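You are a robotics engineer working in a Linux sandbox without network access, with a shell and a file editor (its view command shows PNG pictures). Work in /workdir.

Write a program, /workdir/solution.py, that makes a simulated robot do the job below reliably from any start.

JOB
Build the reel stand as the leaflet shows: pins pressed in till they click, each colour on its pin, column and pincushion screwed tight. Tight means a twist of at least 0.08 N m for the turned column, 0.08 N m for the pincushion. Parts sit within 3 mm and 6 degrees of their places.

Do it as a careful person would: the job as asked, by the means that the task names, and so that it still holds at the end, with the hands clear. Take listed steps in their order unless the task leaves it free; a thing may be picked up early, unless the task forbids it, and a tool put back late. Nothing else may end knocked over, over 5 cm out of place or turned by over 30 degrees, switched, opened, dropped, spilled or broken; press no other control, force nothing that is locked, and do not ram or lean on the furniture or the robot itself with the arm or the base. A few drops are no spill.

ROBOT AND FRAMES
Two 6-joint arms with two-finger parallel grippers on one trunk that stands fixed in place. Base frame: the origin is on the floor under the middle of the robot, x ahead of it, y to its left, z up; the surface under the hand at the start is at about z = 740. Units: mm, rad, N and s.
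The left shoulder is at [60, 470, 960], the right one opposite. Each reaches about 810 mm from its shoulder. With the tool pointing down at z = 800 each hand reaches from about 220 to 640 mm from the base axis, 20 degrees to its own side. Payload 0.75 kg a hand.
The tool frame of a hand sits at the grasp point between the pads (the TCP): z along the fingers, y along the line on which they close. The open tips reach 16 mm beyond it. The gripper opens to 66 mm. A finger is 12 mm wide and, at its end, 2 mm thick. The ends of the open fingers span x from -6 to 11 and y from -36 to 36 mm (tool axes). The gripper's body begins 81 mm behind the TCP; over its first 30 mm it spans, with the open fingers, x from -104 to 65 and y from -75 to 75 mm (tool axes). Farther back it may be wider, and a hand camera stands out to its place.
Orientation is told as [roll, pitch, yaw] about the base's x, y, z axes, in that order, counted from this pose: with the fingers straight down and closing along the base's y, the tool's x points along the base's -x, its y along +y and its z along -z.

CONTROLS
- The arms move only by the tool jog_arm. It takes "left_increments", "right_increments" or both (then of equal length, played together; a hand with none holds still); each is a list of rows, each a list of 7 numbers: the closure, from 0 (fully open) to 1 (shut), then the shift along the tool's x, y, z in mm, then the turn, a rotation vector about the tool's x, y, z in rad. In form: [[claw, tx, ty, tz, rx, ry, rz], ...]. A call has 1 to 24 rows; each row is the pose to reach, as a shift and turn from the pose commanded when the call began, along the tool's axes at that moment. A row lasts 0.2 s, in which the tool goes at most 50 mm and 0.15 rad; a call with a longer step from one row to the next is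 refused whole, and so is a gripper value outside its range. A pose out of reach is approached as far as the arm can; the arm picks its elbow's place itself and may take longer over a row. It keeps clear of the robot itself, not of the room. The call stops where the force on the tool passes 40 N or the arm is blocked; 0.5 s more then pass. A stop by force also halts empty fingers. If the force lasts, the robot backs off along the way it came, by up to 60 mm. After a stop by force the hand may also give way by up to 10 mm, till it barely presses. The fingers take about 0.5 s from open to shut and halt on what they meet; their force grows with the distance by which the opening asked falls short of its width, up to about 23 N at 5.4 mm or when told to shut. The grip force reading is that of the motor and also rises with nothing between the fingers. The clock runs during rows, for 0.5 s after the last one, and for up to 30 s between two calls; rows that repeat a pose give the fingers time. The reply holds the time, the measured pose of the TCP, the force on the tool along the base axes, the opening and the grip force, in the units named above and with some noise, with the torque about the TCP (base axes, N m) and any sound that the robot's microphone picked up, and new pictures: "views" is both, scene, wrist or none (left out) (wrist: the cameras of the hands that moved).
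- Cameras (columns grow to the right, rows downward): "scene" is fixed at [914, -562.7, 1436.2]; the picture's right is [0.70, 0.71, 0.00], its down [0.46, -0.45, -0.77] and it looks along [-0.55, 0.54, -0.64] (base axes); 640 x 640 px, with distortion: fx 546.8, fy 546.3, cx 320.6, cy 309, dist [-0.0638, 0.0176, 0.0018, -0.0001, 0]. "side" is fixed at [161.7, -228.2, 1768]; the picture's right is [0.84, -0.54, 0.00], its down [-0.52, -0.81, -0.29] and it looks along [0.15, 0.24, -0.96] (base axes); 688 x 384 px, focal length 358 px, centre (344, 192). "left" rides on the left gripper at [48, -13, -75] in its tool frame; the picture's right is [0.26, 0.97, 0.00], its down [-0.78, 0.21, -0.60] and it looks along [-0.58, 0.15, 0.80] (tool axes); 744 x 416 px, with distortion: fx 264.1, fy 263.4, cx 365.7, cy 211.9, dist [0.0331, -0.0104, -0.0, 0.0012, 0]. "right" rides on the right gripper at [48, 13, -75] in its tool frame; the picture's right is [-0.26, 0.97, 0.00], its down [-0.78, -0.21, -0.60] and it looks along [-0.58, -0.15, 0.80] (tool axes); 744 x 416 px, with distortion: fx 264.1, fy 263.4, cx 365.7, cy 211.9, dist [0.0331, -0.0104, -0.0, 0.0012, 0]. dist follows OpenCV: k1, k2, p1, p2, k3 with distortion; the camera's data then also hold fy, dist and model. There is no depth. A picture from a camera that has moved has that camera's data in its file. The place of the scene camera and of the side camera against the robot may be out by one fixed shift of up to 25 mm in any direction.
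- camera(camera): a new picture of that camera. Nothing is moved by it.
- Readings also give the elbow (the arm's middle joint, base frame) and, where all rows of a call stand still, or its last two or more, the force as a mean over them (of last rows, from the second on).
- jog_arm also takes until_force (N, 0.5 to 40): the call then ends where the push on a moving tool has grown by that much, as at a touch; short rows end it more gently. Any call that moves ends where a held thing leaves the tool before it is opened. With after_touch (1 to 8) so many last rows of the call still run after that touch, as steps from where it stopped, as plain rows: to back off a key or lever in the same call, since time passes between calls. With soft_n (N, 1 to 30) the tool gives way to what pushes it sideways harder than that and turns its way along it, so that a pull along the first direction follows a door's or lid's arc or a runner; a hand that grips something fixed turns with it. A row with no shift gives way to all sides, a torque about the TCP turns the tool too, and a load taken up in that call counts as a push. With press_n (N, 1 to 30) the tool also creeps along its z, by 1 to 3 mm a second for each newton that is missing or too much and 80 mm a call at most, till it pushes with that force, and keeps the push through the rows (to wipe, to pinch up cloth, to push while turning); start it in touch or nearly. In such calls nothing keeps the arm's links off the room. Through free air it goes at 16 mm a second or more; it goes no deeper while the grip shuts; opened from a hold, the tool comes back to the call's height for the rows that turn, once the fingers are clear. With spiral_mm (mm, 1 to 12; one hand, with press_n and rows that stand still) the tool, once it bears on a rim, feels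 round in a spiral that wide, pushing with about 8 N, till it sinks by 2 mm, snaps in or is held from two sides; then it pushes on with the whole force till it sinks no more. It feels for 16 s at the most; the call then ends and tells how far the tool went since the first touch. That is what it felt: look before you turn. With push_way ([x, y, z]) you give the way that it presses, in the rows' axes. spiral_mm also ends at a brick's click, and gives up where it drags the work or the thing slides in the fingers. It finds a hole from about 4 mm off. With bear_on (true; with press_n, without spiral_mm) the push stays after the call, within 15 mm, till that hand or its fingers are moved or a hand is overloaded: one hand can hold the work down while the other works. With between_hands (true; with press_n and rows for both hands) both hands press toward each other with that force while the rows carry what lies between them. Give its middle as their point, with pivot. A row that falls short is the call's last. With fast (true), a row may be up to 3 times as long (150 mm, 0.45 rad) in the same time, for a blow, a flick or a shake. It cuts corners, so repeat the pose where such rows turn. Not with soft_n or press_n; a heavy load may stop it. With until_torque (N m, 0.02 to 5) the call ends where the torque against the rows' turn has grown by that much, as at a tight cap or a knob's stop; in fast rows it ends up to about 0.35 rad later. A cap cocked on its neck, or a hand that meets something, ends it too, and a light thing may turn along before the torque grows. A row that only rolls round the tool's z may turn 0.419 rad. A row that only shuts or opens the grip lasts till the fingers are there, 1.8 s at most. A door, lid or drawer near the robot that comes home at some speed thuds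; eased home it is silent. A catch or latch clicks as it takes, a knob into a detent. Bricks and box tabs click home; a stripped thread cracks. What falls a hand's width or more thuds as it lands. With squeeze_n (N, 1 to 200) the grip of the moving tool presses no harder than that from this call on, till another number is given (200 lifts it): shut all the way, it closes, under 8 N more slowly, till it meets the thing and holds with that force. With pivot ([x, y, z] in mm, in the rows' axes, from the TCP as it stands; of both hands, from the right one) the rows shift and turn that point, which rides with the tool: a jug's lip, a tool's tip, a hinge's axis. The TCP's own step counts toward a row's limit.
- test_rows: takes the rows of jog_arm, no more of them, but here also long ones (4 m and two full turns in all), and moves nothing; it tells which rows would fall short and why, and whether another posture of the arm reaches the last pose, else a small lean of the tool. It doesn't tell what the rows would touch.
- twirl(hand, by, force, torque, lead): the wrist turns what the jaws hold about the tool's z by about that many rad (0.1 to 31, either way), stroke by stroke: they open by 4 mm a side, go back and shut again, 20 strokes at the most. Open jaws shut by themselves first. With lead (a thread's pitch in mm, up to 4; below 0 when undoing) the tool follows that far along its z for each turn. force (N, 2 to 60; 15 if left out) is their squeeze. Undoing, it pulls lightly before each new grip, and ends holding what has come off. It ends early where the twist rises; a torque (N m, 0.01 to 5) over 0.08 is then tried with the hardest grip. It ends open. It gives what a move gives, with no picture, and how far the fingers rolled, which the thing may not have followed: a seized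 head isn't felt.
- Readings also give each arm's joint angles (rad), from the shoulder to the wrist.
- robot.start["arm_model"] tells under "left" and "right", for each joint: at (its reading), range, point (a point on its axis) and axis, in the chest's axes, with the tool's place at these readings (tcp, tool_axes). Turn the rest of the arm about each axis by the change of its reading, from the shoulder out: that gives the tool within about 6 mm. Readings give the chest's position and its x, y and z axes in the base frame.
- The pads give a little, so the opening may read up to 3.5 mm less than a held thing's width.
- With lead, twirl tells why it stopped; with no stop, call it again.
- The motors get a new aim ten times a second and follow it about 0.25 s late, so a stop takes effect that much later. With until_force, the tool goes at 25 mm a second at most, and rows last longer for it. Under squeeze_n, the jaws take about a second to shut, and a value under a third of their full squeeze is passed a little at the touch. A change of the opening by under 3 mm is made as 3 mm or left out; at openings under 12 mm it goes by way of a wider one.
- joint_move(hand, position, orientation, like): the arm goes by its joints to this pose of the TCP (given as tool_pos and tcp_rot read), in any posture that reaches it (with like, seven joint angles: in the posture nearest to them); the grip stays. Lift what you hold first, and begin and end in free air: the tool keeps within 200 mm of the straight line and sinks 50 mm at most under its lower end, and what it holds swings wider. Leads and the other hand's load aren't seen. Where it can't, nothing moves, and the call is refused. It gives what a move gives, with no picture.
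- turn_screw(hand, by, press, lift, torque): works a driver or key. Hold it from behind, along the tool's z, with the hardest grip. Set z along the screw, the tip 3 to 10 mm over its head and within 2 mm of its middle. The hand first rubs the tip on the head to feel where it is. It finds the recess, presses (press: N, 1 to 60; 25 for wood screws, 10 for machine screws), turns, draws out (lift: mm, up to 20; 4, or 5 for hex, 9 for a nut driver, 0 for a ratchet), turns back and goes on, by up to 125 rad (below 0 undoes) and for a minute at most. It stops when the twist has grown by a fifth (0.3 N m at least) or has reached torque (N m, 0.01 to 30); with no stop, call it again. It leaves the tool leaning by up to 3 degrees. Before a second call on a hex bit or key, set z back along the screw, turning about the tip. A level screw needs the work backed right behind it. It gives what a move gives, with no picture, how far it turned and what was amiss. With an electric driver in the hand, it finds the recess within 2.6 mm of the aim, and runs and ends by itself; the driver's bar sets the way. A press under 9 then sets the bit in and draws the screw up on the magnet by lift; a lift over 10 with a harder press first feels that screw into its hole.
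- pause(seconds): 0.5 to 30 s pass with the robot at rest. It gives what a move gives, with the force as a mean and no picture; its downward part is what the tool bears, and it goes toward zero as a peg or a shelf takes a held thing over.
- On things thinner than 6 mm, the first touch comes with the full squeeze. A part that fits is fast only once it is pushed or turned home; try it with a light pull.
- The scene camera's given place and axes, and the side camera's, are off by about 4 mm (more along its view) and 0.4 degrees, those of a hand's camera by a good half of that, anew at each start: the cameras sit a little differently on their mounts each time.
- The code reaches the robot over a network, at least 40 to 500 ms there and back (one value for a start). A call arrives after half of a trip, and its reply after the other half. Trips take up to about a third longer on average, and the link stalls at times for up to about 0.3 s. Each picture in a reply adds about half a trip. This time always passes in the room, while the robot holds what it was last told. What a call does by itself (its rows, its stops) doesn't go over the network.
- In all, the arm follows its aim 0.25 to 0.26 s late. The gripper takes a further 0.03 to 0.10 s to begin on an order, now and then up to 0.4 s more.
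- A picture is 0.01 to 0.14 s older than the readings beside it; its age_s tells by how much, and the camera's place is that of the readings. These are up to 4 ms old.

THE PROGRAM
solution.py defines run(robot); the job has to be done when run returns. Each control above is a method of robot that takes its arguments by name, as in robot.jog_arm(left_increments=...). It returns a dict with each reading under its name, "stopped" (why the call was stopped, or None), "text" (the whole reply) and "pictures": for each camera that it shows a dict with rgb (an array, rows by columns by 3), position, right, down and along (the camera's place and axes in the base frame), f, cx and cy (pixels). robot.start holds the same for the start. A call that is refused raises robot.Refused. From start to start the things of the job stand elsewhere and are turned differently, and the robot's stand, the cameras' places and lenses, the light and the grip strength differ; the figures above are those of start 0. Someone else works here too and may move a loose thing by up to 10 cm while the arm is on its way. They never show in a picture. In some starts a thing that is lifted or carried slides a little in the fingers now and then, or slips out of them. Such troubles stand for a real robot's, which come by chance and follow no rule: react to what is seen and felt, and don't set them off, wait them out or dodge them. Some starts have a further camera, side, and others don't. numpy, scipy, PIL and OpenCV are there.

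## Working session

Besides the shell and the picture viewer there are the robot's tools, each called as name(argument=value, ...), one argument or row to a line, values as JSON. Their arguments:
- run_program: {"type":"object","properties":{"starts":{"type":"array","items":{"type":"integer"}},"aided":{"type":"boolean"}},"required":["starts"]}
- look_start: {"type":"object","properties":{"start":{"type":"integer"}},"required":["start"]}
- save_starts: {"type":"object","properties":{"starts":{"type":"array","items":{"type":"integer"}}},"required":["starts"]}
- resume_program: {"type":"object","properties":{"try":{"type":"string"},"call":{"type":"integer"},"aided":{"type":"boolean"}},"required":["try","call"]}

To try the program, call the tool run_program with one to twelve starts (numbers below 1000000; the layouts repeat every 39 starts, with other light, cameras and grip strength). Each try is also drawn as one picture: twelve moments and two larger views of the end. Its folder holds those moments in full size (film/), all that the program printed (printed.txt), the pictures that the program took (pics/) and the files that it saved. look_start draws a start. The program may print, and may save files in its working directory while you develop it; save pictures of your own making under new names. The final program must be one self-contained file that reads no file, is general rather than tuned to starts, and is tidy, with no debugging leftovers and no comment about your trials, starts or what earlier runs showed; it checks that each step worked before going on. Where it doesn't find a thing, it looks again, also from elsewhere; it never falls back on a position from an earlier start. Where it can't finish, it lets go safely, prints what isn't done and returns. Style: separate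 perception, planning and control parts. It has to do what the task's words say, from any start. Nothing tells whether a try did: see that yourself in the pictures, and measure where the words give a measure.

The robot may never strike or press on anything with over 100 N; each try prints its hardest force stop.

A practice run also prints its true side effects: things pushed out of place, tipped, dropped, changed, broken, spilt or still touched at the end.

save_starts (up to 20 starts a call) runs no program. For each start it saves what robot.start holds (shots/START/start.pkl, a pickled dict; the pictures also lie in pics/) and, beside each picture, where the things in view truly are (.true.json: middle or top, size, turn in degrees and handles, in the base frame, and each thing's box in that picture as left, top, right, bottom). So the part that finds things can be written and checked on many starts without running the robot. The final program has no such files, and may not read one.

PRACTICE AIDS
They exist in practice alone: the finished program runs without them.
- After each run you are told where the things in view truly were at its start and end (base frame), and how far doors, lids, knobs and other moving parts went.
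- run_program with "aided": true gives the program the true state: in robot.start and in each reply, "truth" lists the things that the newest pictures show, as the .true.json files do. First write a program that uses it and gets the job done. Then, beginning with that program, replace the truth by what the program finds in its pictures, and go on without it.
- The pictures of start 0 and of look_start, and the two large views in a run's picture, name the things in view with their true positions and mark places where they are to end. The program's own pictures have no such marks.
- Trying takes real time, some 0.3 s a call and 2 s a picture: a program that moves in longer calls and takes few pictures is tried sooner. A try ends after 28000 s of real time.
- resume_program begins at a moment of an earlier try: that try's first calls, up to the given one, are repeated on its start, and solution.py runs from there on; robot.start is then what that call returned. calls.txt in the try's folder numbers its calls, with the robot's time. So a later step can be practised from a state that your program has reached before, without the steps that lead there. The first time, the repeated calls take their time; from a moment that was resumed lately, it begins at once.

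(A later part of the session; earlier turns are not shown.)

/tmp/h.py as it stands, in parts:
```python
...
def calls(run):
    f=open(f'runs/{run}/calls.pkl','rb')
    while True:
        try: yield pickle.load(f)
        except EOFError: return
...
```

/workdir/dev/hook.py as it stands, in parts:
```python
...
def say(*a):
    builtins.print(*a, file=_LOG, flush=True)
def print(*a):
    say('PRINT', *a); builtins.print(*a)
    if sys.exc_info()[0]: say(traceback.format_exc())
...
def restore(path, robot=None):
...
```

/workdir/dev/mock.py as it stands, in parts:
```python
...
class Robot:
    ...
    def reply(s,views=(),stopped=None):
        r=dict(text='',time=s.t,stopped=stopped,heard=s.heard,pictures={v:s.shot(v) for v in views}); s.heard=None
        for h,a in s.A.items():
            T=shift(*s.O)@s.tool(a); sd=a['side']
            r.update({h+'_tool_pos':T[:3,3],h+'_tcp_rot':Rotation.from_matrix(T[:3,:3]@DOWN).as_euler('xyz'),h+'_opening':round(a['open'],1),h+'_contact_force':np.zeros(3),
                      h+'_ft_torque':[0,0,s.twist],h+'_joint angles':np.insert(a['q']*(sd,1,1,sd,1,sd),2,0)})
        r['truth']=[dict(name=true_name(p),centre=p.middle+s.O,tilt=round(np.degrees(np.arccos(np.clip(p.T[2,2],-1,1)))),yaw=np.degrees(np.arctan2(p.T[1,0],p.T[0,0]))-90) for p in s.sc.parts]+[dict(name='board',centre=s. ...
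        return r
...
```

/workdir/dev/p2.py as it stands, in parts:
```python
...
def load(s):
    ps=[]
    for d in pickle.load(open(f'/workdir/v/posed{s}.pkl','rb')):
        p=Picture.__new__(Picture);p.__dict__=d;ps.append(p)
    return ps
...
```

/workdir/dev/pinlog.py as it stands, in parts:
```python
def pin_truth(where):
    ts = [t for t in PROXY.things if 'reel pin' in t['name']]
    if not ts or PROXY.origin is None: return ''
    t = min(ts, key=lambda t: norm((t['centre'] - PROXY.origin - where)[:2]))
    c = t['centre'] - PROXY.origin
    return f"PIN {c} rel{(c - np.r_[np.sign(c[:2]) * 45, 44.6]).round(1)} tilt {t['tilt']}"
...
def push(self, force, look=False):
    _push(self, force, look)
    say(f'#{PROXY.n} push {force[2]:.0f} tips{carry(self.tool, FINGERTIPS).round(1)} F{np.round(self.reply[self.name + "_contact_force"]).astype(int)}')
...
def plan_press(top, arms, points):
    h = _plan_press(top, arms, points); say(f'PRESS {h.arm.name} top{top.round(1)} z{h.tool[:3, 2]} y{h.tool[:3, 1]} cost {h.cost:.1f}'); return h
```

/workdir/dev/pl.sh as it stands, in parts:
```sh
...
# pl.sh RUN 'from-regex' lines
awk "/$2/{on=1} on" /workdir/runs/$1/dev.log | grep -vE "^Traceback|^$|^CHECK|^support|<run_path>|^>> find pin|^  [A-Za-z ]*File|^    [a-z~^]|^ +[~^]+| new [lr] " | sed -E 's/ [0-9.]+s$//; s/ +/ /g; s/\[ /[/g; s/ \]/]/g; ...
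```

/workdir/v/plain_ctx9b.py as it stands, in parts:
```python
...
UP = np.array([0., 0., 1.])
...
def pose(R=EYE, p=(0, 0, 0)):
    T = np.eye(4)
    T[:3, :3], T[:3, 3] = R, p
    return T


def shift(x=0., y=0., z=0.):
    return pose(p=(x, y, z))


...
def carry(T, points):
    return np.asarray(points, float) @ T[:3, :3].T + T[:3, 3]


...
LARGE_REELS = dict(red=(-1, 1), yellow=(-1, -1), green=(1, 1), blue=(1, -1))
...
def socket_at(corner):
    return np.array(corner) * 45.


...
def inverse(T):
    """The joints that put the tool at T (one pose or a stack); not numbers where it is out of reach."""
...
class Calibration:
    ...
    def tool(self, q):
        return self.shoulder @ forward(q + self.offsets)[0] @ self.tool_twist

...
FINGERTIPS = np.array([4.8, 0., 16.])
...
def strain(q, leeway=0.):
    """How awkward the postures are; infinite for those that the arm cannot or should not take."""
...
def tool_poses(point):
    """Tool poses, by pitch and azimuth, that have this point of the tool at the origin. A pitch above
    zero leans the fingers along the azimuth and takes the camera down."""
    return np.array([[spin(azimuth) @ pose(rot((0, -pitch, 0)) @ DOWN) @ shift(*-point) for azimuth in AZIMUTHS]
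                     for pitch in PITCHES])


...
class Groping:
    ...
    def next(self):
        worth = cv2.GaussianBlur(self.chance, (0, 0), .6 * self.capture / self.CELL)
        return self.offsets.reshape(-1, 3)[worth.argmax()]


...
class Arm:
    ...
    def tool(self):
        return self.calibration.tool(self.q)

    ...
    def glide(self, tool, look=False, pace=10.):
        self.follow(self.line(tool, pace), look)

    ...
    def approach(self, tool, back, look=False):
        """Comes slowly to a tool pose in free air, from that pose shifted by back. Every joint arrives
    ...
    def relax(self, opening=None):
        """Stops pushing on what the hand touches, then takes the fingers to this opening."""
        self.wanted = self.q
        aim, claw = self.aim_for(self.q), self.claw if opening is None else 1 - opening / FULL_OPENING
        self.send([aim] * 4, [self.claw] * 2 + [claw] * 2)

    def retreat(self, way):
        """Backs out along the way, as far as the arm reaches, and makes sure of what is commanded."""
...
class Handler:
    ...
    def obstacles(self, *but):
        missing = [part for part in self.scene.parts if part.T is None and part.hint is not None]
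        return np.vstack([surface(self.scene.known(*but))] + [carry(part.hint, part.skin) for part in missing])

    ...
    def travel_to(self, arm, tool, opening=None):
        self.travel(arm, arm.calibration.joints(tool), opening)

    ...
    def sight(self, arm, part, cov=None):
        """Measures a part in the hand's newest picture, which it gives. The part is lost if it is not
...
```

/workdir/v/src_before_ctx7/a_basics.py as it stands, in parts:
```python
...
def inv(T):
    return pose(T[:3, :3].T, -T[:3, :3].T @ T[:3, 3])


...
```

```bash
cd /workdir; grep -n "PIN\|!!!\|PUSH\|press" runs/026_start284/dev.log | cut -c1-200 | sed -n 1,110p
```

```text
112:    PIN [-45.  45.  46.] rel[0.  0.  1.4] tilt 0
116:    PIN [-45.  45.  46.] rel[0.  0.  1.4] tilt 0
120:    PIN [-45.  45.  46.] rel[0.  0.  1.4] tilt 0
123:    PIN [-45.  44.  46.] rel[ 0.  -1.   1.4] tilt 0
147:    PIN [ 45. -45.  46.] rel[0.  0.  1.4] tilt 0
149:    PIN [ 45. -45.  46.] rel[0.  0.  1.4] tilt 0
154:    PIN [ 45. -45.  46.] rel[0.  0.  1.4] tilt 0
162:#62 jog_arm !!! None snap
165:#64 t188 press_home r err[-1.5 -1.3 -3. ] F[-1  0 -2] open0.0
167:    PIN [ 45. -45.  45.] rel[0.  0.  0.4] tilt 0
300:    PIN [45. 45. 46.] rel[0.  0.  1.4] tilt 0
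302:    PIN [45. 45. 46.] rel[0.  0.  1.4] tilt 0
308:    PIN [45. 45. 46.] rel[0.  0.  1.4] tilt 0
318:#141 t365 press_home r err[-1.   0.6 -2.6] F[ 0  0 -2] open0.0
320:    PIN [45. 44. 46.] rel[ 0.  -1.   1.4] tilt 0
328:    self.press_home(pin, socket, *[reel] * (reel in self.places))
330:  File "solution.py", line 2123, in press_home
341:    PIN [45. 44. 46.] rel[ 0.  -1.   1.4] tilt 0
357:#158 t395 press_home r err[-3.  -0.9 -1.5] F[ 0 -1 -2] open0.0
359:    PIN [48. 44. 45.] rel[ 3.  -1.   0.4] tilt 6
368:    self.press_home(pin, socket, *[reel] * (reel in self.places))
370:  File "solution.py", line 2123, in press_home
381:    PIN [48. 44. 45.] rel[ 3.  -1.   0.4] tilt 6
392:#169 t417 press_home r err[ 0.6 -1.7 -0.3] F[ 3  3 -3] open0.0
394:    PIN [46. 47. 45.] rel[1.  2.  0.4] tilt 6
403:    self.press_home(pin, socket, *[reel] * (reel in self.places))
405:  File "solution.py", line 2123, in press_home
416:    PIN [46. 47. 45.] rel[1.  2.  0.4] tilt 6
433:#186 t448 press_home r err[11.5  4.8 61.4] F[-1 -1 -3] open0.0
435:    PIN [46. 47. 45.] rel[1.  2.  0.4] tilt 7
443:    self.press_home(pin, socket, *[reel] * (reel in self.places))
445:  File "solution.py", line 2123, in press_home
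456:    PIN [46. 47. 45.] rel[1.  2.  0.4] tilt 7
469:#200 t479 press_home r err[ 0.9  0.1 -1.8] F[-6 -5 -1] open0.0
471:    PIN [46. 47. 45.] rel[1.  2.  0.4] tilt 7
479:    self.press_home(pin, socket, *[reel] * (reel in self.places))
481:  File "solution.py", line 2123, in press_home
492:    PIN [46. 47. 45.] rel[1.  2.  0.4] tilt 7
510:#219 t518 press_home r err[-2.8 -1.6 -8.5] F[-7 -6  0] open0.0
512:    PIN [45. 45. 46.] rel[0.  0.  1.4] tilt 1
521:    self.press_home(pin, socket, *[reel] * (reel in self.places))
523:  File "solution.py", line 2123, in press_home
534:    PIN [45. 45. 46.] rel[0.  0.  1.4] tilt 0
557:#238 t555 press_home r err[-1.6 -0.8 -2. ] F[ 0  0 -3] open0.0
559:    PIN [45. 43. 46.] rel[ 0.  -2.   1.4] tilt 5
568:    self.press_home(pin, socket, *[reel] * (reel in self.places))
570:  File "solution.py", line 2123, in press_home
581:    PIN [45. 43. 46.] rel[ 0.  -2.   1.4] tilt 5
589:    self.press_home(pin, socket, *[reel] * (reel in self.places))
591:  File "solution.py", line 2105, in press_home
```

```bash
cd /workdir; grep -n "push\|PRESS\|!!!\|>> lower.*True\|PIN.*tilt" runs/026_start284/dev.log | sed -E 's/ [0-9.]+s$//; s/ +/ /g; s/\[ /[/g; s/ \]/]/g; s/PIN \[[^]]*\] //' | cut -c1-150 | sed -n 1,120p
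```

```text
82:>> lower True tips[-42.6 41.6 45.] lag 4.1
104:>> lower True tips[-43. 42.1 36.5] lag 7.6
112: rel[0. 0. 1.4] tilt 0
116: rel[0. 0. 1.4] tilt 0
120: rel[0. 0. 1.4] tilt 0
123: rel[0. -1. 1.4] tilt 0
142:>> lower True tips[45.2 -45.2 34.9] lag 1.7
147: rel[0. 0. 1.4] tilt 0
149: rel[0. 0. 1.4] tilt 0
151:PRESS right top[44.8 -45. 73.] z[0.08 0.04 -1.] y[-0.5 0.87 0.] cost 0.2
154: rel[0. 0. 1.4] tilt 0
160:>> lower True tips[46.1 -43.7 74.3] lag 4.3
161:#61 push -10 tips[46. -44.7 73.9] F[3 3 9]
162:#62 jog_arm !!! None snap
163:#62 push -14 tips[44.1 -45.1 73.] F[0 1 12]
164:#63 push 0 tips[44.6 -45.2 73.2] F[2 1 1]
167: rel[0. 0. 0.4] tilt 0
206:>> lower True tips[47.9 41.8 41.3] lag 2.9
218:>> lower True tips[47.7 42.1 44.1] lag 2.8
232:>> lower True tips[48.1 39.5 45.5] lag 4.2
246:>> lower True tips[47.6 40.3 45.5] lag 4.2
259:>> lower True tips[47.3 42.6 44.4] lag 3.1
273:>> lower True tips[49.4 40.8 44.3] lag 2.9
295:>> lower True tips[48.6 41.2 36.4] lag 7.0
300: rel[0. 0. 1.4] tilt 0
302: rel[0. 0. 1.4] tilt 0
304:PRESS right top[45.4 44.5 73.] z[0.24 0.24 -0.94] y[-0.71 0.71 0.] cost 1.3
308: rel[0. 0. 1.4] tilt 0
314:>> lower True tips[47.4 45.5 74.3] lag 4.2
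315:#138 push -10 tips[46.5 44.1 72.2] F[4 2 10]
316:#139 push -14 tips[41.2 37.1 55.5] F[2 1 2]
317:#140 push 0 tips[48.4 43.4 67.] F[6 4 -2]
320: rel[0. -1. 1.4] tilt 0
338:PRESS right top[45. 44.8 73.] z[0.33 0.09 -0.94] y[-0.26 0.97 0.] cost 1.6
341: rel[0. -1. 1.4] tilt 0
347:>> lower True tips[47.3 46. 74.9] lag 4.8
348:#149 push -10 tips[46.1 45.3 73.6] F[3 3 9]
349:#150 push -14 tips[44.1 43.4 71.8] F[-1 -1 11]
350:#151 push -18 tips[44.5 43.6 71.5] F[-4 -4 16]
351:#152 push -22 tips[44.4 43.9 71.3] F[2 3 21]
352:#153 push -26 tips[44.2 43.5 70.9] F[2 2 24]
353:#154 push -30 tips[43.2 42.2 70.] F[-3 -3 26]
354:#155 push -34 tips[43.2 42.1 69.9] F[-5 -6 30]
355:#156 push -38 tips[43.5 42. 69.8] F[-1 -1 35]
356:#157 push 0 tips[44.6 43.3 73.] F[-2 -4 0]
359: rel[3. -1. 0.4] tilt 6
378:PRESS right top[50.1 44.1 72.9] z[0.09 0.33 -0.94] y[-0.97 0.26 0.] cost 1.9
381: rel[3. -1. 0.4] tilt 6
388:>> lower True tips[51.3 44.8 73.1] lag 3.3
389:#166 push -10 tips[50.8 44. 72.7] F[5 4 11]
390:#167 push -14 tips[45.9 35.6 51.1] F[1 0 1]
391:#168 push 0 tips[49.4 40.3 59.1] F[1 1 -2]
394: rel[1. 2. 0.4] tilt 6
413:PRESS right top[45.7 49.8 73.] z[0.21 0.37 -0.91] y[-0.87 0.5 0.] cost 2.5
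416: rel[1. 2. 0.4] tilt 6
424:>> lower True tips[46.8 49.5 73.] lag 3.0
425:#178 push -10 tips[45.7 48.5 72.3] F[-1 -1 8]
426:#179 push -14 tips[46.1 48.6 72.1] F[2 2 15]
427:#180 push -18 tips[44.8 47. 71.4] F[-3 -2 18]
428:#181 push -22 tips[44.8 46.8 71.2] F[-1 -1 20]
429:#182 push -26 tips[44.9 46. 70.7] F[1 0 24]
430:#183 push -30 tips[44.7 45.4 70.] F[2 1 32]
431:#184 push -34 tips[39.9 38.7 56.5] F[1 0 0]
432:#185 push 0 tips[60.2 57.1 123.9] F[-1 0 -3]
435: rel[1. 2. 0.4] tilt 7
453:PRESS right top[45.1 44.9 73.1] z[0.25 0.07 -0.97] y[0.26 -0.97 0.] cost 2.4
456: rel[1. 2. 0.4] tilt 7
466:>> lower True tips[49.2 44.4 70.2] lag 0.3
467:#198 push -10 tips[44.7 40.4 59.2] F[0 1 1]
468:#199 push 0 tips[48.9 43.7 69.2] F[-2 -3 -1]
471: rel[1. 2. 0.4] tilt 7
489:PRESS right top[45.7 45.3 73.1] z[0.22 0.13 -0.97] y[-0.5 0.87 0.] cost 2.5
492: rel[1. 2. 0.4] tilt 7
504:>> lower True tips[48.2 49.2 73.1] lag 3.1
505:#214 push -10 tips[48.2 49. 73.] F[3 3 13]
506:#215 push -14 tips[47.3 48.1 72.7] F[-2 -1 15]
507:#216 push -18 tips[46.9 48.2 72.6] F[2 2 20]
508:#217 push -22 tips[42.8 29.1 34.7] F[2 -1 4]
509:#218 push 0 tips[44.7 40.5 57.6] F[3 2 -1]
512: rel[0. 0. 1.4] tilt 1
531:PRESS right top[46.2 44.2 72.9] z[0.37 0.21 -0.91] y[-0.5 0.87 0.] cost 2.6
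534: rel[0. 0. 1.4] tilt 0
556:#237 push 0 tips[44. 45.5 67.6] F[-2 -1 0]
559: rel[0. -2. 1.4] tilt 5
578:PRESS right top[46.2 40.8 72.9] z[0.07 0.25 -0.97] y[0.97 -0.26 0.] cost 2.5
581: rel[0. -2. 1.4] tilt 5
```

```bash
cd /workdir; ls dev; cat build.sh; sed -n 1,60p dev/mock.py | cut -c1-200
```

```text
ba.pkl
ba.py
ba2.json
ba2.py
brief.sh
c1.py
carries.py
common.py
data.py
drift.py
e1.py
e2.py
edit.py
f1.py
f2.py
f3.py
f4.py
f5.py
fb.py
finger.pkl
fric.py
g1.py
g2.py
g3.py
g4.py
g5.py
g6.py
geo.py
hook.py
jumps.py
k1.py
kerr.pkl
kerr.py
kerr2.pkl
kerr2.py
lf.py
lf2.py
lib0.py
lib1.py
mat.npy
mb.sh
mock.py
mont.py
names.py
p1.py
p2.py
pinlog.py
pins.py
pl.sh
plans.py
q1.py
q2.py
q3.py
r1.py
r2.py
r3.py
r4.py
replay.py
s1.py
s2.py
show.sh
side.py
stop_column.py
strokes.py
sv.py
sv1.py
sv2.py
sv3.py
sv4.py
sv5.py
t1.py
t2.py
t_leaflet.py
t_quarter.py
t_thim.py
t_turn.py
th1.py
th2.py
tiny.sh
tk1.py
tr.py
v1.py
v2.py
ve.py
x1.py
x2.py
x3.py
x4.py
x5.py
x6.py
x7.py
y1.py
#!/bin/bash
# build.sh [dev files...]: joins the parts into solution.py
cd /workdir
python - "$@" <<'P'
import sys,glob
s='\n\n'.join(open(f).read() for f in sorted(glob.glob('src/[a-z]_*.py')))
for f in sys.argv[1:]: s+='\n\n'+open(f).read()
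open('solution.py','w').write(s)
P
python -c "import ast;ast.parse(open('/workdir/solution.py').read())" && wc -l solution.py
"""Offline mock robot: python dev/mock.py LAYOUT [events]; events like slip:pin1 move:column pop skip:a:b"""
import os,sys
os.environ['OMP_NUM_THREADS']=os.environ['OPENBLAS_NUM_THREADS']='1'
import glob,json,pickle
S=int(sys.argv[1]); EV=sys.argv[2:]
os.makedirs(f'/tmp/mock/m_start{S}',exist_ok=True); os.chdir(f'/tmp/mock/m_start{S}'); os.system('rm -rf *')
for _f in sorted(glob.glob('/workdir/src/[a-z]_*.py'))+['/workdir/dev/hook.py']: exec(compile(open(_f).read(),_f,'exec'))
TIME_CAP=1e9
class Robot:
    class Refused(Exception): pass
    def __init__(s):
        st=pickle.load(open(f'/workdir/shots/{S%39}/start.pkl','rb')); th={}
        for f in glob.glob(f'/workdir/shots/{S%39}/pics/*.true.json'):
            for t in json.load(open(f))['things']: th[(t['name'],tuple(t['centre']))]=t
        th=list(th.values()); b=[t for t in th if 'board' in t['name']][0]; s.b=b['centre']; s.O=np.array([b['centre'][0]+45,b['centre'][1],746.])
        s.sc=Scene(); s.sc.easel.T=shift(220,0,0); s.st=st; s.t=0; s.heard=None; s.latched=set(); s.thread={}; s.twist=0; s.ev=list(EV)
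        for p in s.sc.parts:
            t=[t for t in th if true_name(p) in t['name']][0]; th.remove(t); c=t['centre']-s.O
            R=rot(UP*np.radians(t['yaw']+90))@(rot((0,np.pi/2,0)) if t['tilt']>45 else EYE)
            p.T=pose(R,c-R@UP*p.height/2)
            if t['tilt']<45: p.T[2,3]=0 if p.T[2,3]>-3 else -6
        s.A={}
        for h,side in (('left',-1),('right',1)):
            sh=pose(np.transpose(st['chest axes']),st['chest position'])@shift(*st['arm_model'][h]['point'][1])
            q=np.delete(st[h+'_joint angles'],2)*(side,1,1,side,1,side)
            s.A[h]=dict(sh=shift(*-s.O)@sh,q=q,aim=q,way=np.zeros(6),side=side,open=66.,load=None,pressed=0)
        s.start={**st,**s.reply(['left','right','scene'])}
    def tool(s,a): return a['sh']@forward(a['q'])[0]
    def shot(s,name):
        d={k:v for k,v in s.st['pictures'][name].items() if k not in('dist','fy')}; bodies=s.sc.known()
        if name!='scene':
            a=s.A[name]; T=shift(*s.O)@s.tool(a)@camera_mount(a['side']); bodies.append(make_fingers(a['open']+(1.2 if a['load'] else 0),s.tool(a)))
            d.update(right=T[:3,0],down=T[:3,1],along=T[:3,2],position=T[:3,3])
        P=Picture(d); P.T=shift(*-s.O)@P.T; uv=P.grid(1).astype(float)
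        c=P.render(bodies,uv[::2,::2]+.5)[2].astype(np.float32); c=cv2.resize(c,tuple(P.size),interpolation=cv2.INTER_LINEAR)
        m=np.abs(cv2.Laplacian(c,-1)).max(2)>6; c[m]=P.render(bodies,uv[m])[2]
        d['rgb']=np.clip(cv2.GaussianBlur(c,(0,0),.8),0,255).astype(np.uint8); return d
    def reply(s,views=(),stopped=None):
        r=dict(text='',time=s.t,stopped=stopped,heard=s.heard,pictures={v:s.shot(v) for v in views}); s.heard=None
        for h,a in s.A.items():
            T=shift(*s.O)@s.tool(a); sd=a['side']
            r.update({h+'_tool_pos':T[:3,3],h+'_tcp_rot':Rotation.from_matrix(T[:3,:3]@DOWN).as_euler('xyz'),h+'_opening':round(a['open'],1),h+'_contact_force':np.zeros(3),
                      h+'_ft_torque':[0,0,s.twist],h+'_joint angles':np.insert(a['q']*(sd,1,1,sd,1,sd),2,0)})
        r['truth']=[dict(name=true_name(p),centre=p.middle+s.O,tilt=round(np.degrees(np.arccos(np.clip(p.T[2,2],-1,1)))),yaw=np.degrees(np.arctan2(p.T[1,0],p.T[0,0]))-90) for p in s.sc.parts]+[dict(na
        return r
    def seats(s,p):
        if p.slim: return [(np.array(at,float),0,12) for at in HOLDERS]+[(socket_at(c),PIN_SEAT+(0 if p in s.latched else 1.5),24.7) for c in LARGE_REELS.values()]
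        sc=s.sc
        if p is sc.column: return [(np.zeros(2),COLUMN_SEAT+s.thread.get(p,4),27.8)]
        if p is sc.tier: return [(np.zeros(2),TIER_SEAT,139.2)]
        if p is sc.cushion: return [(np.zeros(2),TIER_SEAT+HUB_TOP+s.thread.get(p,4),139.2)]
        if p.radius>15: return [(socket_at(c),24.7,73.1) for c in LARGE_REELS.values()]
        return [(carry(sc.tier.T,[*peg_at(c),0])[:2],sc.tier.T[2,3]+4.7,sc.tier.T[2,3]+(17.1 if p.shiny else 25.3)) for c in LARGE_REELS.values()]
    def support(s,p):
        sk=carry(p.T,p.skin); low=sk[:,2].min(); foot=(p.T if p.T[2,2]>0 else p.flipped(p.T))[:3,3]
        for at,seat,top in s.seats(p):
            d=norm(foot[:2]-at)
            if abs(p.T[2,2])>.9 and d<7: return (foot[2],seat,at) if d<1.3 or getattr(p,'inside',0) else (foot[2],top,None)
        return low,float(floor_at(p.middle)),None
    def drop(s,p):
```

```bash
cd /workdir; cat > dev/lean1.py <<'E'
import os,glob,json,pickle
for _f in sorted(glob.glob('/workdir/src/[a-z]_*.py')): exec(compile(open(_f).read(),_f,'exec'))
np.set_printoptions(precision=2,suppress=True,linewidth=200)
for S in range(39):
    st=pickle.load(open(f'/workdir/shots/{S}/start.pkl','rb'))
    th=json.load(open(glob.glob(f'/workdir/shots/{S}/pics/*scene.true.json')[0]))['things']
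    b=[t for t in th if 'board' in t['name']][0]; O=np.array([b['centre'][0]+45,b['centre'][1],746.])
    out=f'{S} {O[:2]}'
    for col,c in LARGE_REELS.items():
        res=[]
        for lee in (0,.3):
          best=(99,'')
          for h,side in (('left',-1),('right',1)):
            sh=shift(*-O)@pose(np.transpose(st['chest axes']),st['chest position'])@shift(*st['arm_model'][h]['point'][1])
            tools=(shift(*socket_at(c),73)@tool_poses(FINGERTIPS)).reshape(-1,4,4)
            q=np.array([inverse(inv(sh)@shift(z=z)@tools) for z in (0,20)])
            ok=np.isfinite(strain(q,lee).max(0)); lean=np.degrees(np.arccos(np.clip(-tools[:,2,2],-1,1)))
            if ok.any(): best=min(best,(round(lean[ok].min()),h[0]))
          res.append(f'{best[0]}{best[1]}')
        out+=f' | {col[0]} '+'/'.join(res)
    print(out)
print(st['arm_model']['right']['point'][1], st['arm_model']['right']['range'])
E
python dev/lean1.py
```

```text
0 [493. -90.] | r 0r/0r | y 0r/0r | g 15r/15r | b 0r/0r
1 [493. -90.] | r 0r/0r | y 0r/0r | g 15r/15r | b 0r/0r
2 [ 493. -190.] | r 0r/0r | y 0r/0r | g 0r/0r | b 0r/0r
3 [493. -90.] | r 0r/0r | y 0r/0r | g 15r/15r | b 0r/0r
4 [543. -90.] | r 5r/5r | y 0r/0r | g 25r/25r | b 10r/10r
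5 [493. -90.] | r 0r/0r | y 0r/0r | g 15r/15r | b 0r/0r
6 [493. -90.] | r 0r/0r | y 0r/0r | g 15r/15r | b 0r/0r
7 [493. -90.] | r 0r/0r | y 0r/0r | g 15r/15r | b 0r/0r
8 [493.  10.] | r 0l/0l | y 0r/0r | g 15l/10l | b 15r/15r
9 [493. -90.] | r 0r/0r | y 0r/0r | g 15r/15r | b 0r/0r
10 [493. -90.] | r 0r/0r | y 0r/0r | g 15r/15r | b 0r/0r
11 [493. -90.] | r 0r/0r | y 0r/0r | g 15r/15r | b 0r/0r
12 [443. -40.] | r 0l/0l | y 0r/0r | g 10l/10l | b 0r/0r
13 [ 493. -140.] | r 0r/0r | y 0r/0r | g 5r/5r | b 0r/0r
14 [493. -90.] | r 0r/0r | y 0r/0r | g 15r/15r | b 0r/0r
15 [493. -90.] | r 0r/0r | y 0r/0r | g 15r/15r | b 0r/0r
16 [493. -90.] | r 0r/0r | y 0r/0r | g 15r/15r | b 0r/0r
17 [ 493. -190.] | r 0r/0r | y 0r/0r | g 0r/0r | b 0r/0r
18 [ 493. -140.] | r 0r/0r | y 0r/0r | g 5r/5r | b 0r/0r
19 [ 493. -140.] | r 0r/0r | y 0r/0r | g 5r/5r | b 0r/0r
20 [ 443. -140.] | r 0r/0r | y 0r/0r | g 0r/0r | b 0r/0r
21 [ 443. -190.] | r 0r/0r | y 0r/0r | g 0r/0r | b 0r/0r
22 [493.  10.] | r 0l/0l | y 0r/0r | g 15l/10l | b 15r/15r
23 [493. -40.] | r 5l/5l | y 0r/0r | g 20l/20l | b 10r/5r
24 [493. -40.] | r 5l/5l | y 0r/0r | g 20l/20l | b 10r/5r
25 [543. -90.] | r 5r/5r | y 0r/0r | g 25r/25r | b 10r/10r
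26 [543. -90.] | r 5r/5r | y 0r/0r | g 25r/25r | b 10r/10r
27 [ 493. -190.] | r 0r/0r | y 0r/0r | g 0r/0r | b 0r/0r
28 [493. -90.] | r 0r/0r | y 0r/0r | g 15r/15r | b 0r/0r
29 [493. -40.] | r 5l/5l | y 0r/0r | g 20l/20l | b 10r/5r
30 [543. -90.] | r 5r/5r | y 0r/0r | g 25r/25r | b 10r/10r
31 [543. -90.] | r 5r/5r | y 0r/0r | g 25r/25r | b 10r/10r
32 [493. -90.] | r 0r/0r | y 0r/0r | g 15r/15r | b 0r/0r
33 [543. -90.] | r 5r/5r | y 0r/0r | g 25r/25r | b 10r/10r
34 [493.  10.] | r 0l/0l | y 0r/0r | g 15l/10l | b 15r/15r
35 [493.  10.] | r 0l/0l | y 0r/0r | g 15l/10l | b 15r/15r
36 [493. -90.] | r 0r/0r | y 0r/0r | g 15r/15r | b 0r/0r
37 [493. -90.] | r 0r/0r | y 0r/0r | g 15r/15r | b 0r/0r
38 [493. -40.] | r 5l/5l | y 0r/0r | g 20l/20l | b 10r/5r
[60.0, -470.0, 0.0] [[-3.05433, 3.05433], [-1.81514, 1.22173], [0.0, 0.0], [0.03491, 3.10669], [-3.05433, 3.05433], [-1.8326, 2.19911], [-3.05433, 3.05433]]
```

```bash
cd /workdir; cat > dev/y2.py <<'E'

def experiment(robot):
    b = restore('/workdir/runs/026_start284/state/0141.pkl'); sc = b.scene
    arm = b.arms[1]; arm.wanted = arm.q; arm.retreat(20 * UP); arm.troubled = []
    socket = b.sockets['green']
    pin = next(p for p, pl in b.places.items() if pl is socket)
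    hold = plan_press(carry(pin.T, UP * pin.height), [arm], b.obstacles(pin))
    def over(h, dx=0, dy=0): return pose(hold.tool[:3, :3], carry(pin.T, UP * pin.height) + UP * h) @ shift(*-FINGERTIPS) @ shift(x=dx, y=dy)
    def gap(): return (carry(arm.tool, FINGERTIPS) - carry(pin.T, UP * pin.height)).round(1)
    b.travel_to(arm, over(18), 20.); b.sight(arm, pin)
    for depth, dy in ((10, 0), (10, 1.5), (10, -1.5), (2, 0), (2, 1.5), (20, 0), (20, -1.5)):
        arm.glide(over(10), look=True); b.sight(arm, pin)
        for _ in range(2): arm.approach(over(-depth, 0, dy), 10 * UP)
        g0 = gap(); arm.hold(0., look=True, squeeze_n=200.); g1 = gap(); t1 = pin_truth(arm.tool[:3, 3])[-28:]
        o = arm.opening; arm.wanted = arm.q; p = []
        for f in range(6, 31, 3):
            arm.push(-UP * f, look=True); p.append(f'\n     {f} {gap()} F{arm.reply["right_contact_force"][2]:.0f} o{arm.opening} {pin_truth(arm.tool[:3, 3])[-28:]}')
            if socket.name in b.done or gap()[2] < g1[2] - 8: break
        say('RESULT', depth, dy, socket.name in b.done, g0, g1, o, arm.reply['right_grasp_force'], t1, *p)
        arm.relax(20.)
        if socket.name in b.done:
            arm.approach(over(-20), 10 * UP); arm.hold(0., squeeze_n=200.); arm.wanted = arm.q
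            for f in range(6, 31, 3):
                arm.push(UP * f)
                if socket.name not in b.done: break
            say('PULL', f, gap(), socket.name in b.done)
            if gap()[2] > -14: say('OUT'); break
            arm.relax(20.)
E
./build.sh dev/hook.py dev/pinlog.py dev/y2.py; grep -n "grasp_force" runs/026_start284/dev.log | head -2
```

```text
2495 solution.py
```

resume_program(
  try="026_start284",
  call=141,
  aided=true,
)

```text
start 284: the program ran to its end; ended at 535 s after 96 calls; force stops 0; side effects: none; picture: runs/028_start284/film.png
truly, at the start (base frame, mm): large reel middle [425.0, 127.0, 767.0], turned -146.0 degrees; large reel middle [485.0, 107.0, 767.0], turned 6.0 degrees; large reel middle [300.0, 150.0, 767.0], turned 165.0 degrees; large reel middle [446.0, 190.0, 767.0], turned 20.0 degrees; small reel middle [405.0, -334.0, 760.0], turned -115.0 degrees; small reel middle [525.0, -303.0, 760.0], turned 113.0 degrees; small reel middle [298.0, -202.0, 760.0], turned -107.0 degrees; upper tier middle [489.0, -409.0, 765.0], turned 95.0 degrees; silver thimble middle [429.0, -275.0, 757.0], turned 17.0 degrees; reel pin middle [543.0, 225.0, 774.0], turned -90.0 degrees; reel pin middle [543.0, 170.0, 774.0], turned -90.0 degrees; reel pin middle [543.0, 115.0, 774.0], turned -90.0 degrees; reel pin middle [543.0, 60.0, 774.0], turned -90.0 degrees; turned column middle [548.0, -230.0, 807.0], turned -90.0 degrees; pincushion middle [361.0, -106.0, 766.0], turned -3.0 degrees; stand parts board middle [448.0, -90.0, 749.0], turned -90.0 degrees
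truly, at the end (base frame, mm): large reel middle [425.0, 127.0, 767.0], turned -146.0 degrees; large reel middle [485.0, 107.0, 767.0], turned 6.0 degrees; large reel middle [300.0, 150.0, 767.0], turned 165.0 degrees; large reel middle [446.0, 190.0, 767.0], turned 20.0 degrees; small reel middle [405.0, -334.0, 760.0], turned -115.0 degrees; small reel middle [525.0, -303.0, 760.0], turned 113.0 degrees; small reel middle [298.0, -202.0, 760.0], turned -107.0 degrees; upper tier middle [489.0, -409.0, 765.0], turned 95.0 degrees; silver thimble middle [429.0, -275.0, 757.0], turned 17.0 degrees; reel pin middle [538.0, -136.0, 791.0], turned -138.0 degrees; reel pin middle [539.0, -46.0, 792.0], turned -56.0 degrees; turned column middle [548.0, -230.0, 807.0], turned -90.0 degrees; pincushion middle [361.0, -106.0, 766.0], turned -3.0 degrees; stand foot middle [494.0, -90.0, 760.0], turned -90.0 degrees; stand parts board middle [448.0, -90.0, 749.0], turned -90.0 degrees; reel stand leaflet middle [757.0, -87.0, 873.0], turned -91.0 degrees
```

```bash
cd /workdir; grep -A12 "RESULT" runs/028_start284/dev.log | grep -E "RESULT|^     [0-9]+ " | sed -E 's/ +/ /g; s/\[ /[/g; s/ \]/]/g' ; grep -E "PULL|OUT|!!!|Trace|Error" runs/028_start284/dev.log
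```

```text
RESULT 10 0 True [1.4 0.9 -10.1] [1.7 1.5 -10.7] 4.6 31.5 46.] rel[1. 0. 1.4] tilt 0 
 6 [0.7 0.4 -10.7] F5 o4.6] rel[0. -1. 1.4] tilt 1 
 9 [0.4 0.1 -10.9] F8 o4.6] rel[0. -1. 1.4] tilt 1 
 12 [0.3 0. -10.9] F11 o4.6] rel[0. -1. 1.4] tilt 1 
 15 [0.2 0.1 -12.] F14 o4.6] rel[0. -1. 0.4] tilt 2
RESULT 10 1.5 True [-1.7 2.3 -9.1] [-0.8 -0.6 -10.2] 4.6 31.7] rel[0. -1. 1.4] tilt 1 
 6 [-2.1 -1.8 -10.5] F6 o4.6] rel[-1. -1. 1.4] tilt 2 
 9 [-1.9 -1.9 -10.7] F8 o4.6] rel[-1. -1. 1.4] tilt 2 
 12 [-2. -1.9 -10.7] F11 o4.6] rel[-1. -1. 1.4] tilt 2 
 15 [-2.7 -2.3 -11.9] F11 o4.6] rel[-1. -2. 0.4] tilt 3
RESULT 10 -1.5 True [0.7 -0.6 -11.8] [0.7 -0.5 -12.1] 4.6 31.9] rel[1. -1. 1.4] tilt 1 
 6 [-1.1 -1.4 -12.2] F3 o4.6] rel[0. -1. 1.4] tilt 2 
 9 [-1.3 -1.5 -12.4] F6 o4.6] rel[0. -1. 1.4] tilt 2 
 12 [-1.1 -1.2 -12.6] F11 o4.6] rel[0. -1. 0.4] tilt 2 
 15 [-1.8 -2. -13.9] F12 o4.6] rel[-1. -2. 0.4] tilt 3
RESULT 2 0 True [-1. -0.5 -4.8] [-0.7 -0.5 -4.8] 4.6 31.8] rel[1. -1. 1.4] tilt 0 
 6 [-0.2 0.1 -5.2] F5 o4.6 46.] rel[1. 0. 1.4] tilt 1 
 9 [-1. -1.1 -5.3] F6 o4.6] rel[0. -1. 1.4] tilt 1 
 12 [-1. -0.9 -5.5] F10 o4.6] rel[0. -1. 1.4] tilt 1 
 15 [-1.7 -1.6 -5.8] F13 o4.6] rel[0. -1. 0.4] tilt 2 
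 18 [-1.9 -1.4 -6.6] F15 o4.6] rel[0. -1. 0.4] tilt 2
RESULT 2 1.5 True [-2.8 -0.4 -3.8] [-1.9 0.1 -3.9] 4.6 31.7 46.] rel[1. 0. 1.4] tilt 2 
 6 [-1.7 0.1 -4.3] F6 o4.6 46.] rel[1. 0. 1.4] tilt 2 
 9 [-3.4 -1.1 -4.4] F6 o4.6 46.] rel[0. 0. 1.4] tilt 3 
 12 [-3.2 -0.5 -4.6] F11 o4.6 45.] rel[0. 0. 0.4] tilt 2 
 15 [-4.1 -0.5 -5.7] F11 o4.6] rel[-1. 0. 0.4] tilt 3
RESULT 20 0 True [-1. -0.5 -20.3] [0.5 0.5 -20.5] 4.6 31.7] rel[1. -1. 1.4] tilt 0 
 6 [0.5 0.6 -20.6] F5 o4.6 46.] rel[1. 0. 1.4] tilt 0 
 9 [0.3 0.5 -20.6] F5 o4.6] rel[1. -1. 1.4] tilt 0 
 12 [-0.5 -0.3 -20.8] F9 o4.6] rel[0. -1. 1.4] tilt 1 
 15 [-0.6 -0.2 -21.1] F12 o4.6] rel[0. -1. 0.4] tilt 1 
 18 [-0.3 -0. -22.1] F15 o4.6] rel[0. -1. 0.4] tilt 0
RESULT 20 -1.5 True [1. -0.1 -19.] [0.7 0.2 -19.2] 4.6 31.8] rel[1. -1. 1.4] tilt 0 
 6 [0.7 0.3 -19.3] F6 o4.6] rel[1. -1. 1.4] tilt 0 
 9 [0.9 0.4 -19.5] F8 o4.6] rel[1. -1. 1.4] tilt 0 
 12 [0.1 -0. -19.6] F11 o4.6] rel[1. -1. 0.4] tilt 1 
 15 [-0.3 -0.2 -20.3] F10 o4.6] rel[0. -1. 0.4] tilt 1
#152 jog_arm !!! None snap
#156 jog_arm !!! None pop
PULL 6 [ -0.   -0.2 -22.7] False
#165 jog_arm !!! None snap
#169 jog_arm !!! None pop
PULL 6 [ -0.4  -0.7 -19.6] False
#178 jog_arm !!! None snap
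#182 jog_arm !!! None pop
PULL 6 [  1.7   1.7 -18.4] False
#192 jog_arm !!! None snap
#196 jog_arm !!! None pop
PULL 6 [  0.7   0.6 -20.5] False
#205 jog_arm !!! None snap
#209 jog_arm !!! None pop
PULL 6 [ -0.2   0.3 -19.8] False
#219 jog_arm !!! None snap
#223 jog_arm !!! None pop
PULL 6 [  1.1   1.4 -17.7] False
#232 jog_arm !!! None snap
#236 jog_arm !!! None pop
PULL 6 [  2.2   2.4 -16.9] False
```

```bash
cd /workdir; cat > dev/gf.py <<'E'
import pickle,glob,os,numpy as np
for f in sorted(glob.glob('/workdir/runs/*/calls.pkl')):
    g=[]; 
    try:
        h=open(f,'rb')
        while True:
            n,name,k,r=pickle.load(h)
            for s in ('left','right'):
                if 3<r.get(s+'_opening',0)<5.8 and r[s+'_grasp_force']>10: g.append(r[s+'_grasp_force'])
    except Exception: pass
    if g: print(f.split('/')[-2], round(np.median(g),1), end=' | ')
E
python dev/gf.py; echo; ls runs/026_start302/state
```

```text
010_start0 23.0 | 010_start12 32.0 | 013_start12 32.0 | 013_start51 25.0 | 013_start90 28.0 | 015_start0 23.0 | 016_start21 33.0 | 016_start4 29.0 | 016_start8 26.1 | 017_start2 33.0 | 017_start23 31.0 | 019_start103 33.0 | 019_start168 33.0 | 019_start80 33.0 | 019_start82 33.0 | 019_start86 29.1 | 019_start99 32.9 | 021_start197 32.9 | 021_start198 20.0 | 021_start199 32.9 | 021_start200 33.0 | 021_start202 33.0 | 021_start203 28.0 | 021_start207 33.0 | 021_start212 33.0 | 021_start215 29.0 | 021_start216 32.9 | 021_start221 22.0 | 021_start233 33.0 | 022_start247 33.0 | 022_start250 20.0 | 022_start252 33.0 | 022_start256 33.1 | 022_start257 33.0 | 022_start258 27.0 | 022_start259 21.1 | 022_start261 33.1 | 022_start262 33.0 | 022_start264 28.0 | 022_start266 22.0 | 022_start268 33.0 | 025_start273 33.1 | 025_start284 32.0 | 025_start302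 25.1 | 025_start304 23.0 | 026_start273 33.0 | 026_start284 32.0 | 026_start302 25.0 | 026_start304 23.0 | 028_start284 32.0 | 
0000.pkl
0003.pkl
0013.pkl
0063.pkl
0112.pkl
0176.pkl
0214.pkl
0253.pkl
0279.pkl
0284.pkl
0289.pkl
0295.pkl
0302.pkl
0310.pkl
0322.pkl
```

```bash
cd /workdir; for r in runs/02[1256]_start*; do echo -n "$(basename $r): "; grep -E ">> sink pin|^==========" $r/dev.log | awk '/^====/{printf " |"; next} {s=$0; sub(/.*miss\[/,"",s); sub(/\].*/,"",s); n=split(s,a," "); printf " %.1f", a[3]}' | sed -E 's/( \|)+/ |/g'; echo; done
```

```text
021_start197:  | 0.7 | 1.1 | -0.1 10.2 1.6 | 9.2 0.7 |
021_start198:  | 1.4 1.6 | 9.0 1.0 | 9.5 1.5 10.8 4.2 | 9.5 1.5 | 16.6 | 4.5 |
021_start199:  | 10.3 9.2 1.4 1.3 | 9.6 1.2 1.0 | 1.6 1.4 | 2.3 | 14.5 | 4.8 |
021_start200:  | 9.5 10.6 9.8 1.5 1.0 | 0.8 | 10.3 9.9 1.5 10.4 1.4 | 9.5 1.3 | 16.9 | 4.5 |
021_start202:  | 2.0 1.4 | 8.8 0.9 | 9.5 9.6 1.4 | 1.0 | 17.0 | 5.1 |
021_start203:  | 1.0 | 0.7 | 8.3 0.7 | 0.9 | 17.2 | 4.0 |
021_start207:  | 1.1 | 1.3 | 2.8 | 10.1 10.0 2.9 | 19.0 17.5 | 4.2 |
021_start212:  | 0.6 | 9.6 9.6 8.8 9.6 9.6 9.9 9.3 1.2 | 1.1 | 9.7 9.7 1.2 | 14.3 | 4.2 |
021_start215:  | 1.1 | 9.7 1.0 | 1.4 9.3 0.8 | 9.1 1.0 | 16.9 | 4.4 |
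021_start216:  | 0.9 | 1.2 | 9.2 10.0 1.3 | 10.0 1.5 | 16.4 | 4.3 |
021_start221:  | 1.6 0.7 | 9.8 1.2 1.3 | 1.6 8.4 9.4 10.7 2.3 | 1.5 | 17.1 | 4.6 |
021_start233:  | 9.6 10.4 9.9 1.5 0.9 | 1.2 | 1.1 | 10.0 10.0 1.1 | 15.6 | 5.1 |
022_start247:  | 1.2 | 0.7 | 9.1 1.4 0.8 | 1.2 | 17.7 | 4.3 |
022_start250:  | 1.3 1.1 | 9.7 8.3 9.5 12.2 11.8 9.3 0.8 | 1.0 -0.9 | 1.6 | 19.8 19.5 19.1 19.6 19.4 17.0 | 4.4 |
022_start252:  | 9.3 0.8 | 9.0 0.7 1.0 | 9.9 1.2 0.8 | 10.0 10.0 1.1 | 17.6 | 4.3 |
022_start256:  | 1.0 | 8.4 8.3 0.7 | 1.0 | 9.3 0.8 | 15.8 | 4.3 |
022_start257:  | 10.4 10.4 1.5 1.0 | 0.8 | 8.6 0.8 | 9.2 10.3 9.7 10.3 11.6 11.6 11.8 10.7 | 2.1 | 17.6 | 4.4 |
022_start258:  | 0.9 1.6 | 8.9 0.8 | 0.8 | 8.5 9.6 1.5 | 16.9 | 9.7 4.8 |
022_start259:  | 9.6 8.4 0.6 0.9 | 9.1 1.2 1.1 | 10.2 1.6 9.1 1.4 | 9.8 1.5 | 17.9 | 4.4 |
022_start261:  | 0.6 | 1.2 | 9.9 9.8 1.2 | 9.9 1.1 | 19.1 16.1 | 4.2 |
022_start262:  | 9.5 9.0 1.2 0.9 | 9.8 1.1 | 9.4 0.7 | 0.9 | 17.2 | 4.6 |
022_start264:  | 1.2 1.0 | 8.9 1.1 0.9 | 9.2 0.9 1.1 | 1.1 | 17.8 | 10.0 5.7 |
022_start266:  | 10.2 10.2 9.3 1.4 | 1.1 | 1.3 1.1 | 10.0 1.2 | 15.7 | 4.7 |
022_start268:  | 1.2 | 0.7 | 1.5 | 9.6 9.0 8.9 10.2 1.7 | 17.0 | 4.1 |
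025_start273:  | 8.8 10.3 10.8 1.3
025_start284:  | 9.9 2.9
025_start302:  | 9.7 10.7 2.2
025_start304:  | 9.0 10.1 1.0
026_start273:  | 0.8 1.1 | 9.4 8.4 1.4 | 8.9 11.4 2.3 10.6 1.4 | 1.6
026_start284:  | 9.7 1.1 1.2 | 5.5 8.4 9.8 9.8 8.7 8.5 0.6 |
026_start302:  | 10.1 10.7 11.7 11.4 12.6 12.2 14.8 12.0 | 12.1 11.8 11.4 11.0 10.7 11.4 8.5 8.0 | 10.5 1.0 8.9 1.3 0.5 | 9.0 8.8 0.9 | 8.9 9.7 0.9 |
026_start304:  | 1.2 1.1 | 9.2 0.9 6.0 3.6 | 1.0 1.3 | 9.5 1.8
```

```bash
cd /workdir; sed -n 170,296p runs/026_start284/dev.log | grep -vE "^support|CHECK" | sed -E 's/ [0-9.]+s$//; s/ +/ /g; s/\[ /[/g; s/ \]/]/g; s/PIN \[[^]]*\] //' | grep -E "sink|line_up|held|lower|REFIT|plan" | cut -c1-170
```

```text
>> plan pin 1 cost 3.8 left pitch 35 to [45.08 44.86 15.99]
>> plan pin 2 cost 3.8 left pitch 35 to [45.08 44.86 15.99]
>> plan pin 3 cost 3.7 left pitch 35 to [45.08 44.86 15.99]
>> plan pin 3 cost 3.7 left pitch 35 to [45.08 44.86 15.99]
#72 see l q0.95 n300 tool[0.2 -0.4 0.2] base[-0.1 -1.] | held err[0.3 0.3 -0.3] tilt 0/1 yaw -0/-90
>> plan_put cost 1.1 pitch 35 arc 0
#73 see l q0.80 n380 tool[-0.5 0.3 -0.8] base[0.1 -0.5] | held err[-0.2 0.1 0.2] tilt 0/1 yaw 45/-45
#74 see l q0.75 n376 tool[0.1 -0. -0.1] base[0.1 -0.3] | held err[-0.1 0.5 0.2] tilt 0/0 yaw 45/-45
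>> line_up miss[1.05 -0.15 12.14] offset[0. 0.]
>> lower False tips[47.9 42. 43.8] lag -0.5
>> lower False tips[48.1 42. 42.2] lag 0.9
>> lower True tips[47.9 41.8 41.3] lag 2.9
>> sink pin 3 miss[0.33 -0.09 5.54] entry 8.6
#81 see l q0.83 n403 tool[-0.2 -0. 0.] base[0.1 -0.4] | held err[-0.7 0.7 -0.5] tilt 0/0 yaw 45/-45
#82 see l q0.76 n370 tool[0.3 0.1 0.2] base[0.1 -0.4] | held err[-0.8 0.1 -0.3] tilt 0/1 yaw 45/-45
>> line_up miss[-0.75 0.69 10.3] offset[-0.77 0.24]
>> lower False tips[47.6 42.3 44.4] lag 0.1
>> lower True tips[47.7 42.1 44.1] lag 2.8
>> sink pin 3 miss[-0.28 0.39 8.41] entry 8.6
#87 see l q0.83 n389 tool[-0.2 -0. -0.1] base[0.1 -0.3] | held err[-0.3 0.8 -0.1] tilt 0/1 yaw 45/-45
#88 see l q0.74 n369 tool[0.1 0.2 0.1] base[0.1 -0.3] | held err[-0.1 -0. 0.5] tilt 0/1 yaw 45/-45
>> line_up miss[-0.24 -0.43 10.96] offset[-0.73 -0.85]
>> lower False tips[47.5 40.3 45.6] lag 1.3
>> lower True tips[48.1 39.5 45.5] lag 4.2
>> sink pin 3 miss[-0.41 -1.78 9.8] entry 8.6
#95 see l q0.82 n390 tool[-0.1 -0.2 0.1] base[0. -0.4] | held err[-0.7 0.3 -0.5] tilt 0/1 yaw 45/-45
#96 see l q0.75 n371 tool[-0.1 0.2 -0.1] base[0.1 -0.4] | held err[-0. 0.1 -0.7] tilt 0/1 yaw 44/-45
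>> line_up miss[-1.93 0.52 10.97] offset[-1.12 0.04]
>> lower False tips[47.3 40.3 46.1] lag 1.8
>> lower True tips[47.6 40.3 45.5] lag 4.2
>> sink pin 3 miss[-0.55 -1.62 9.78] entry 8.6
#103 see l q0.83 n400 tool[0.1 -0.3 0.] base[0.1 -0.4] | held err[-0.5 0.2 0.3] tilt 1/0 yaw 44/-45
#104 see l q0.77 n371 tool[0.2 0.3 -0.3] base[0. -0.3] | held err[-0.8 0.6 -0.1] tilt 0/1 yaw 44/-45
>> line_up miss[-1.16 1.91 11.24] offset[-1.45 1.05]
>> lower False tips[47.1 42.9 44.8] lag 0.5
>> lower True tips[47.3 42.6 44.4] lag 3.1
>> sink pin 3 miss[-0.68 0.96 8.66] entry 8.6
#110 see l q0.81 n391 tool[-0. -0.1 0.2] base[0. -0.4] | held err[-0.5 0.5 0.2] tilt 0/1 yaw 45/-45
#111 see l q0.76 n370 tool[-0. 0.1 -0.1] base[0.1 -0.3] | held err[0. 0.2 -0.5] tilt 0/1 yaw 45/-45
>> line_up miss[0.59 0.07 11.29] offset[0.39 0.37]
>> lower False tips[48.5 41.5 44.6] lag 0.2
>> lower True tips[49.4 40.8 44.3] lag 2.9
>> sink pin 3 miss[0.58 -0.54 8.53] entry 8.6
#118 see l q0.82 n393 tool[-0.1 -0.2 0.2] base[0.1 -0.3] | held err[-0.1 0.1 -0.2] tilt 0/3 yaw 44/-44
#119 see l q0.79 n373 tool[-0. 0.1 -0.2] base[0.1 -0.4] | held err[-0.8 -0.1 -0.4] tilt 0/3 yaw 45/-44
>> line_up miss[-0.61 2.76 10.36] offset[0.6 1.74]
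>> lower False tips[48.1 42.9 45.2] lag 0.9
>> lower False tips[48.3 41.9 44.] lag 2.6
>> lower False tips[48.4 41.9 41.4] lag 3.0
>> lower False tips[48.5 41.8 37.6] lag 2.2
>> lower False tips[48.4 41.5 36.6] lag 4.2
>> lower True tips[48.6 41.2 36.4] lag 7.0
>> sink pin 3 miss[0.47 -0.52 0.61] entry 8.6
```

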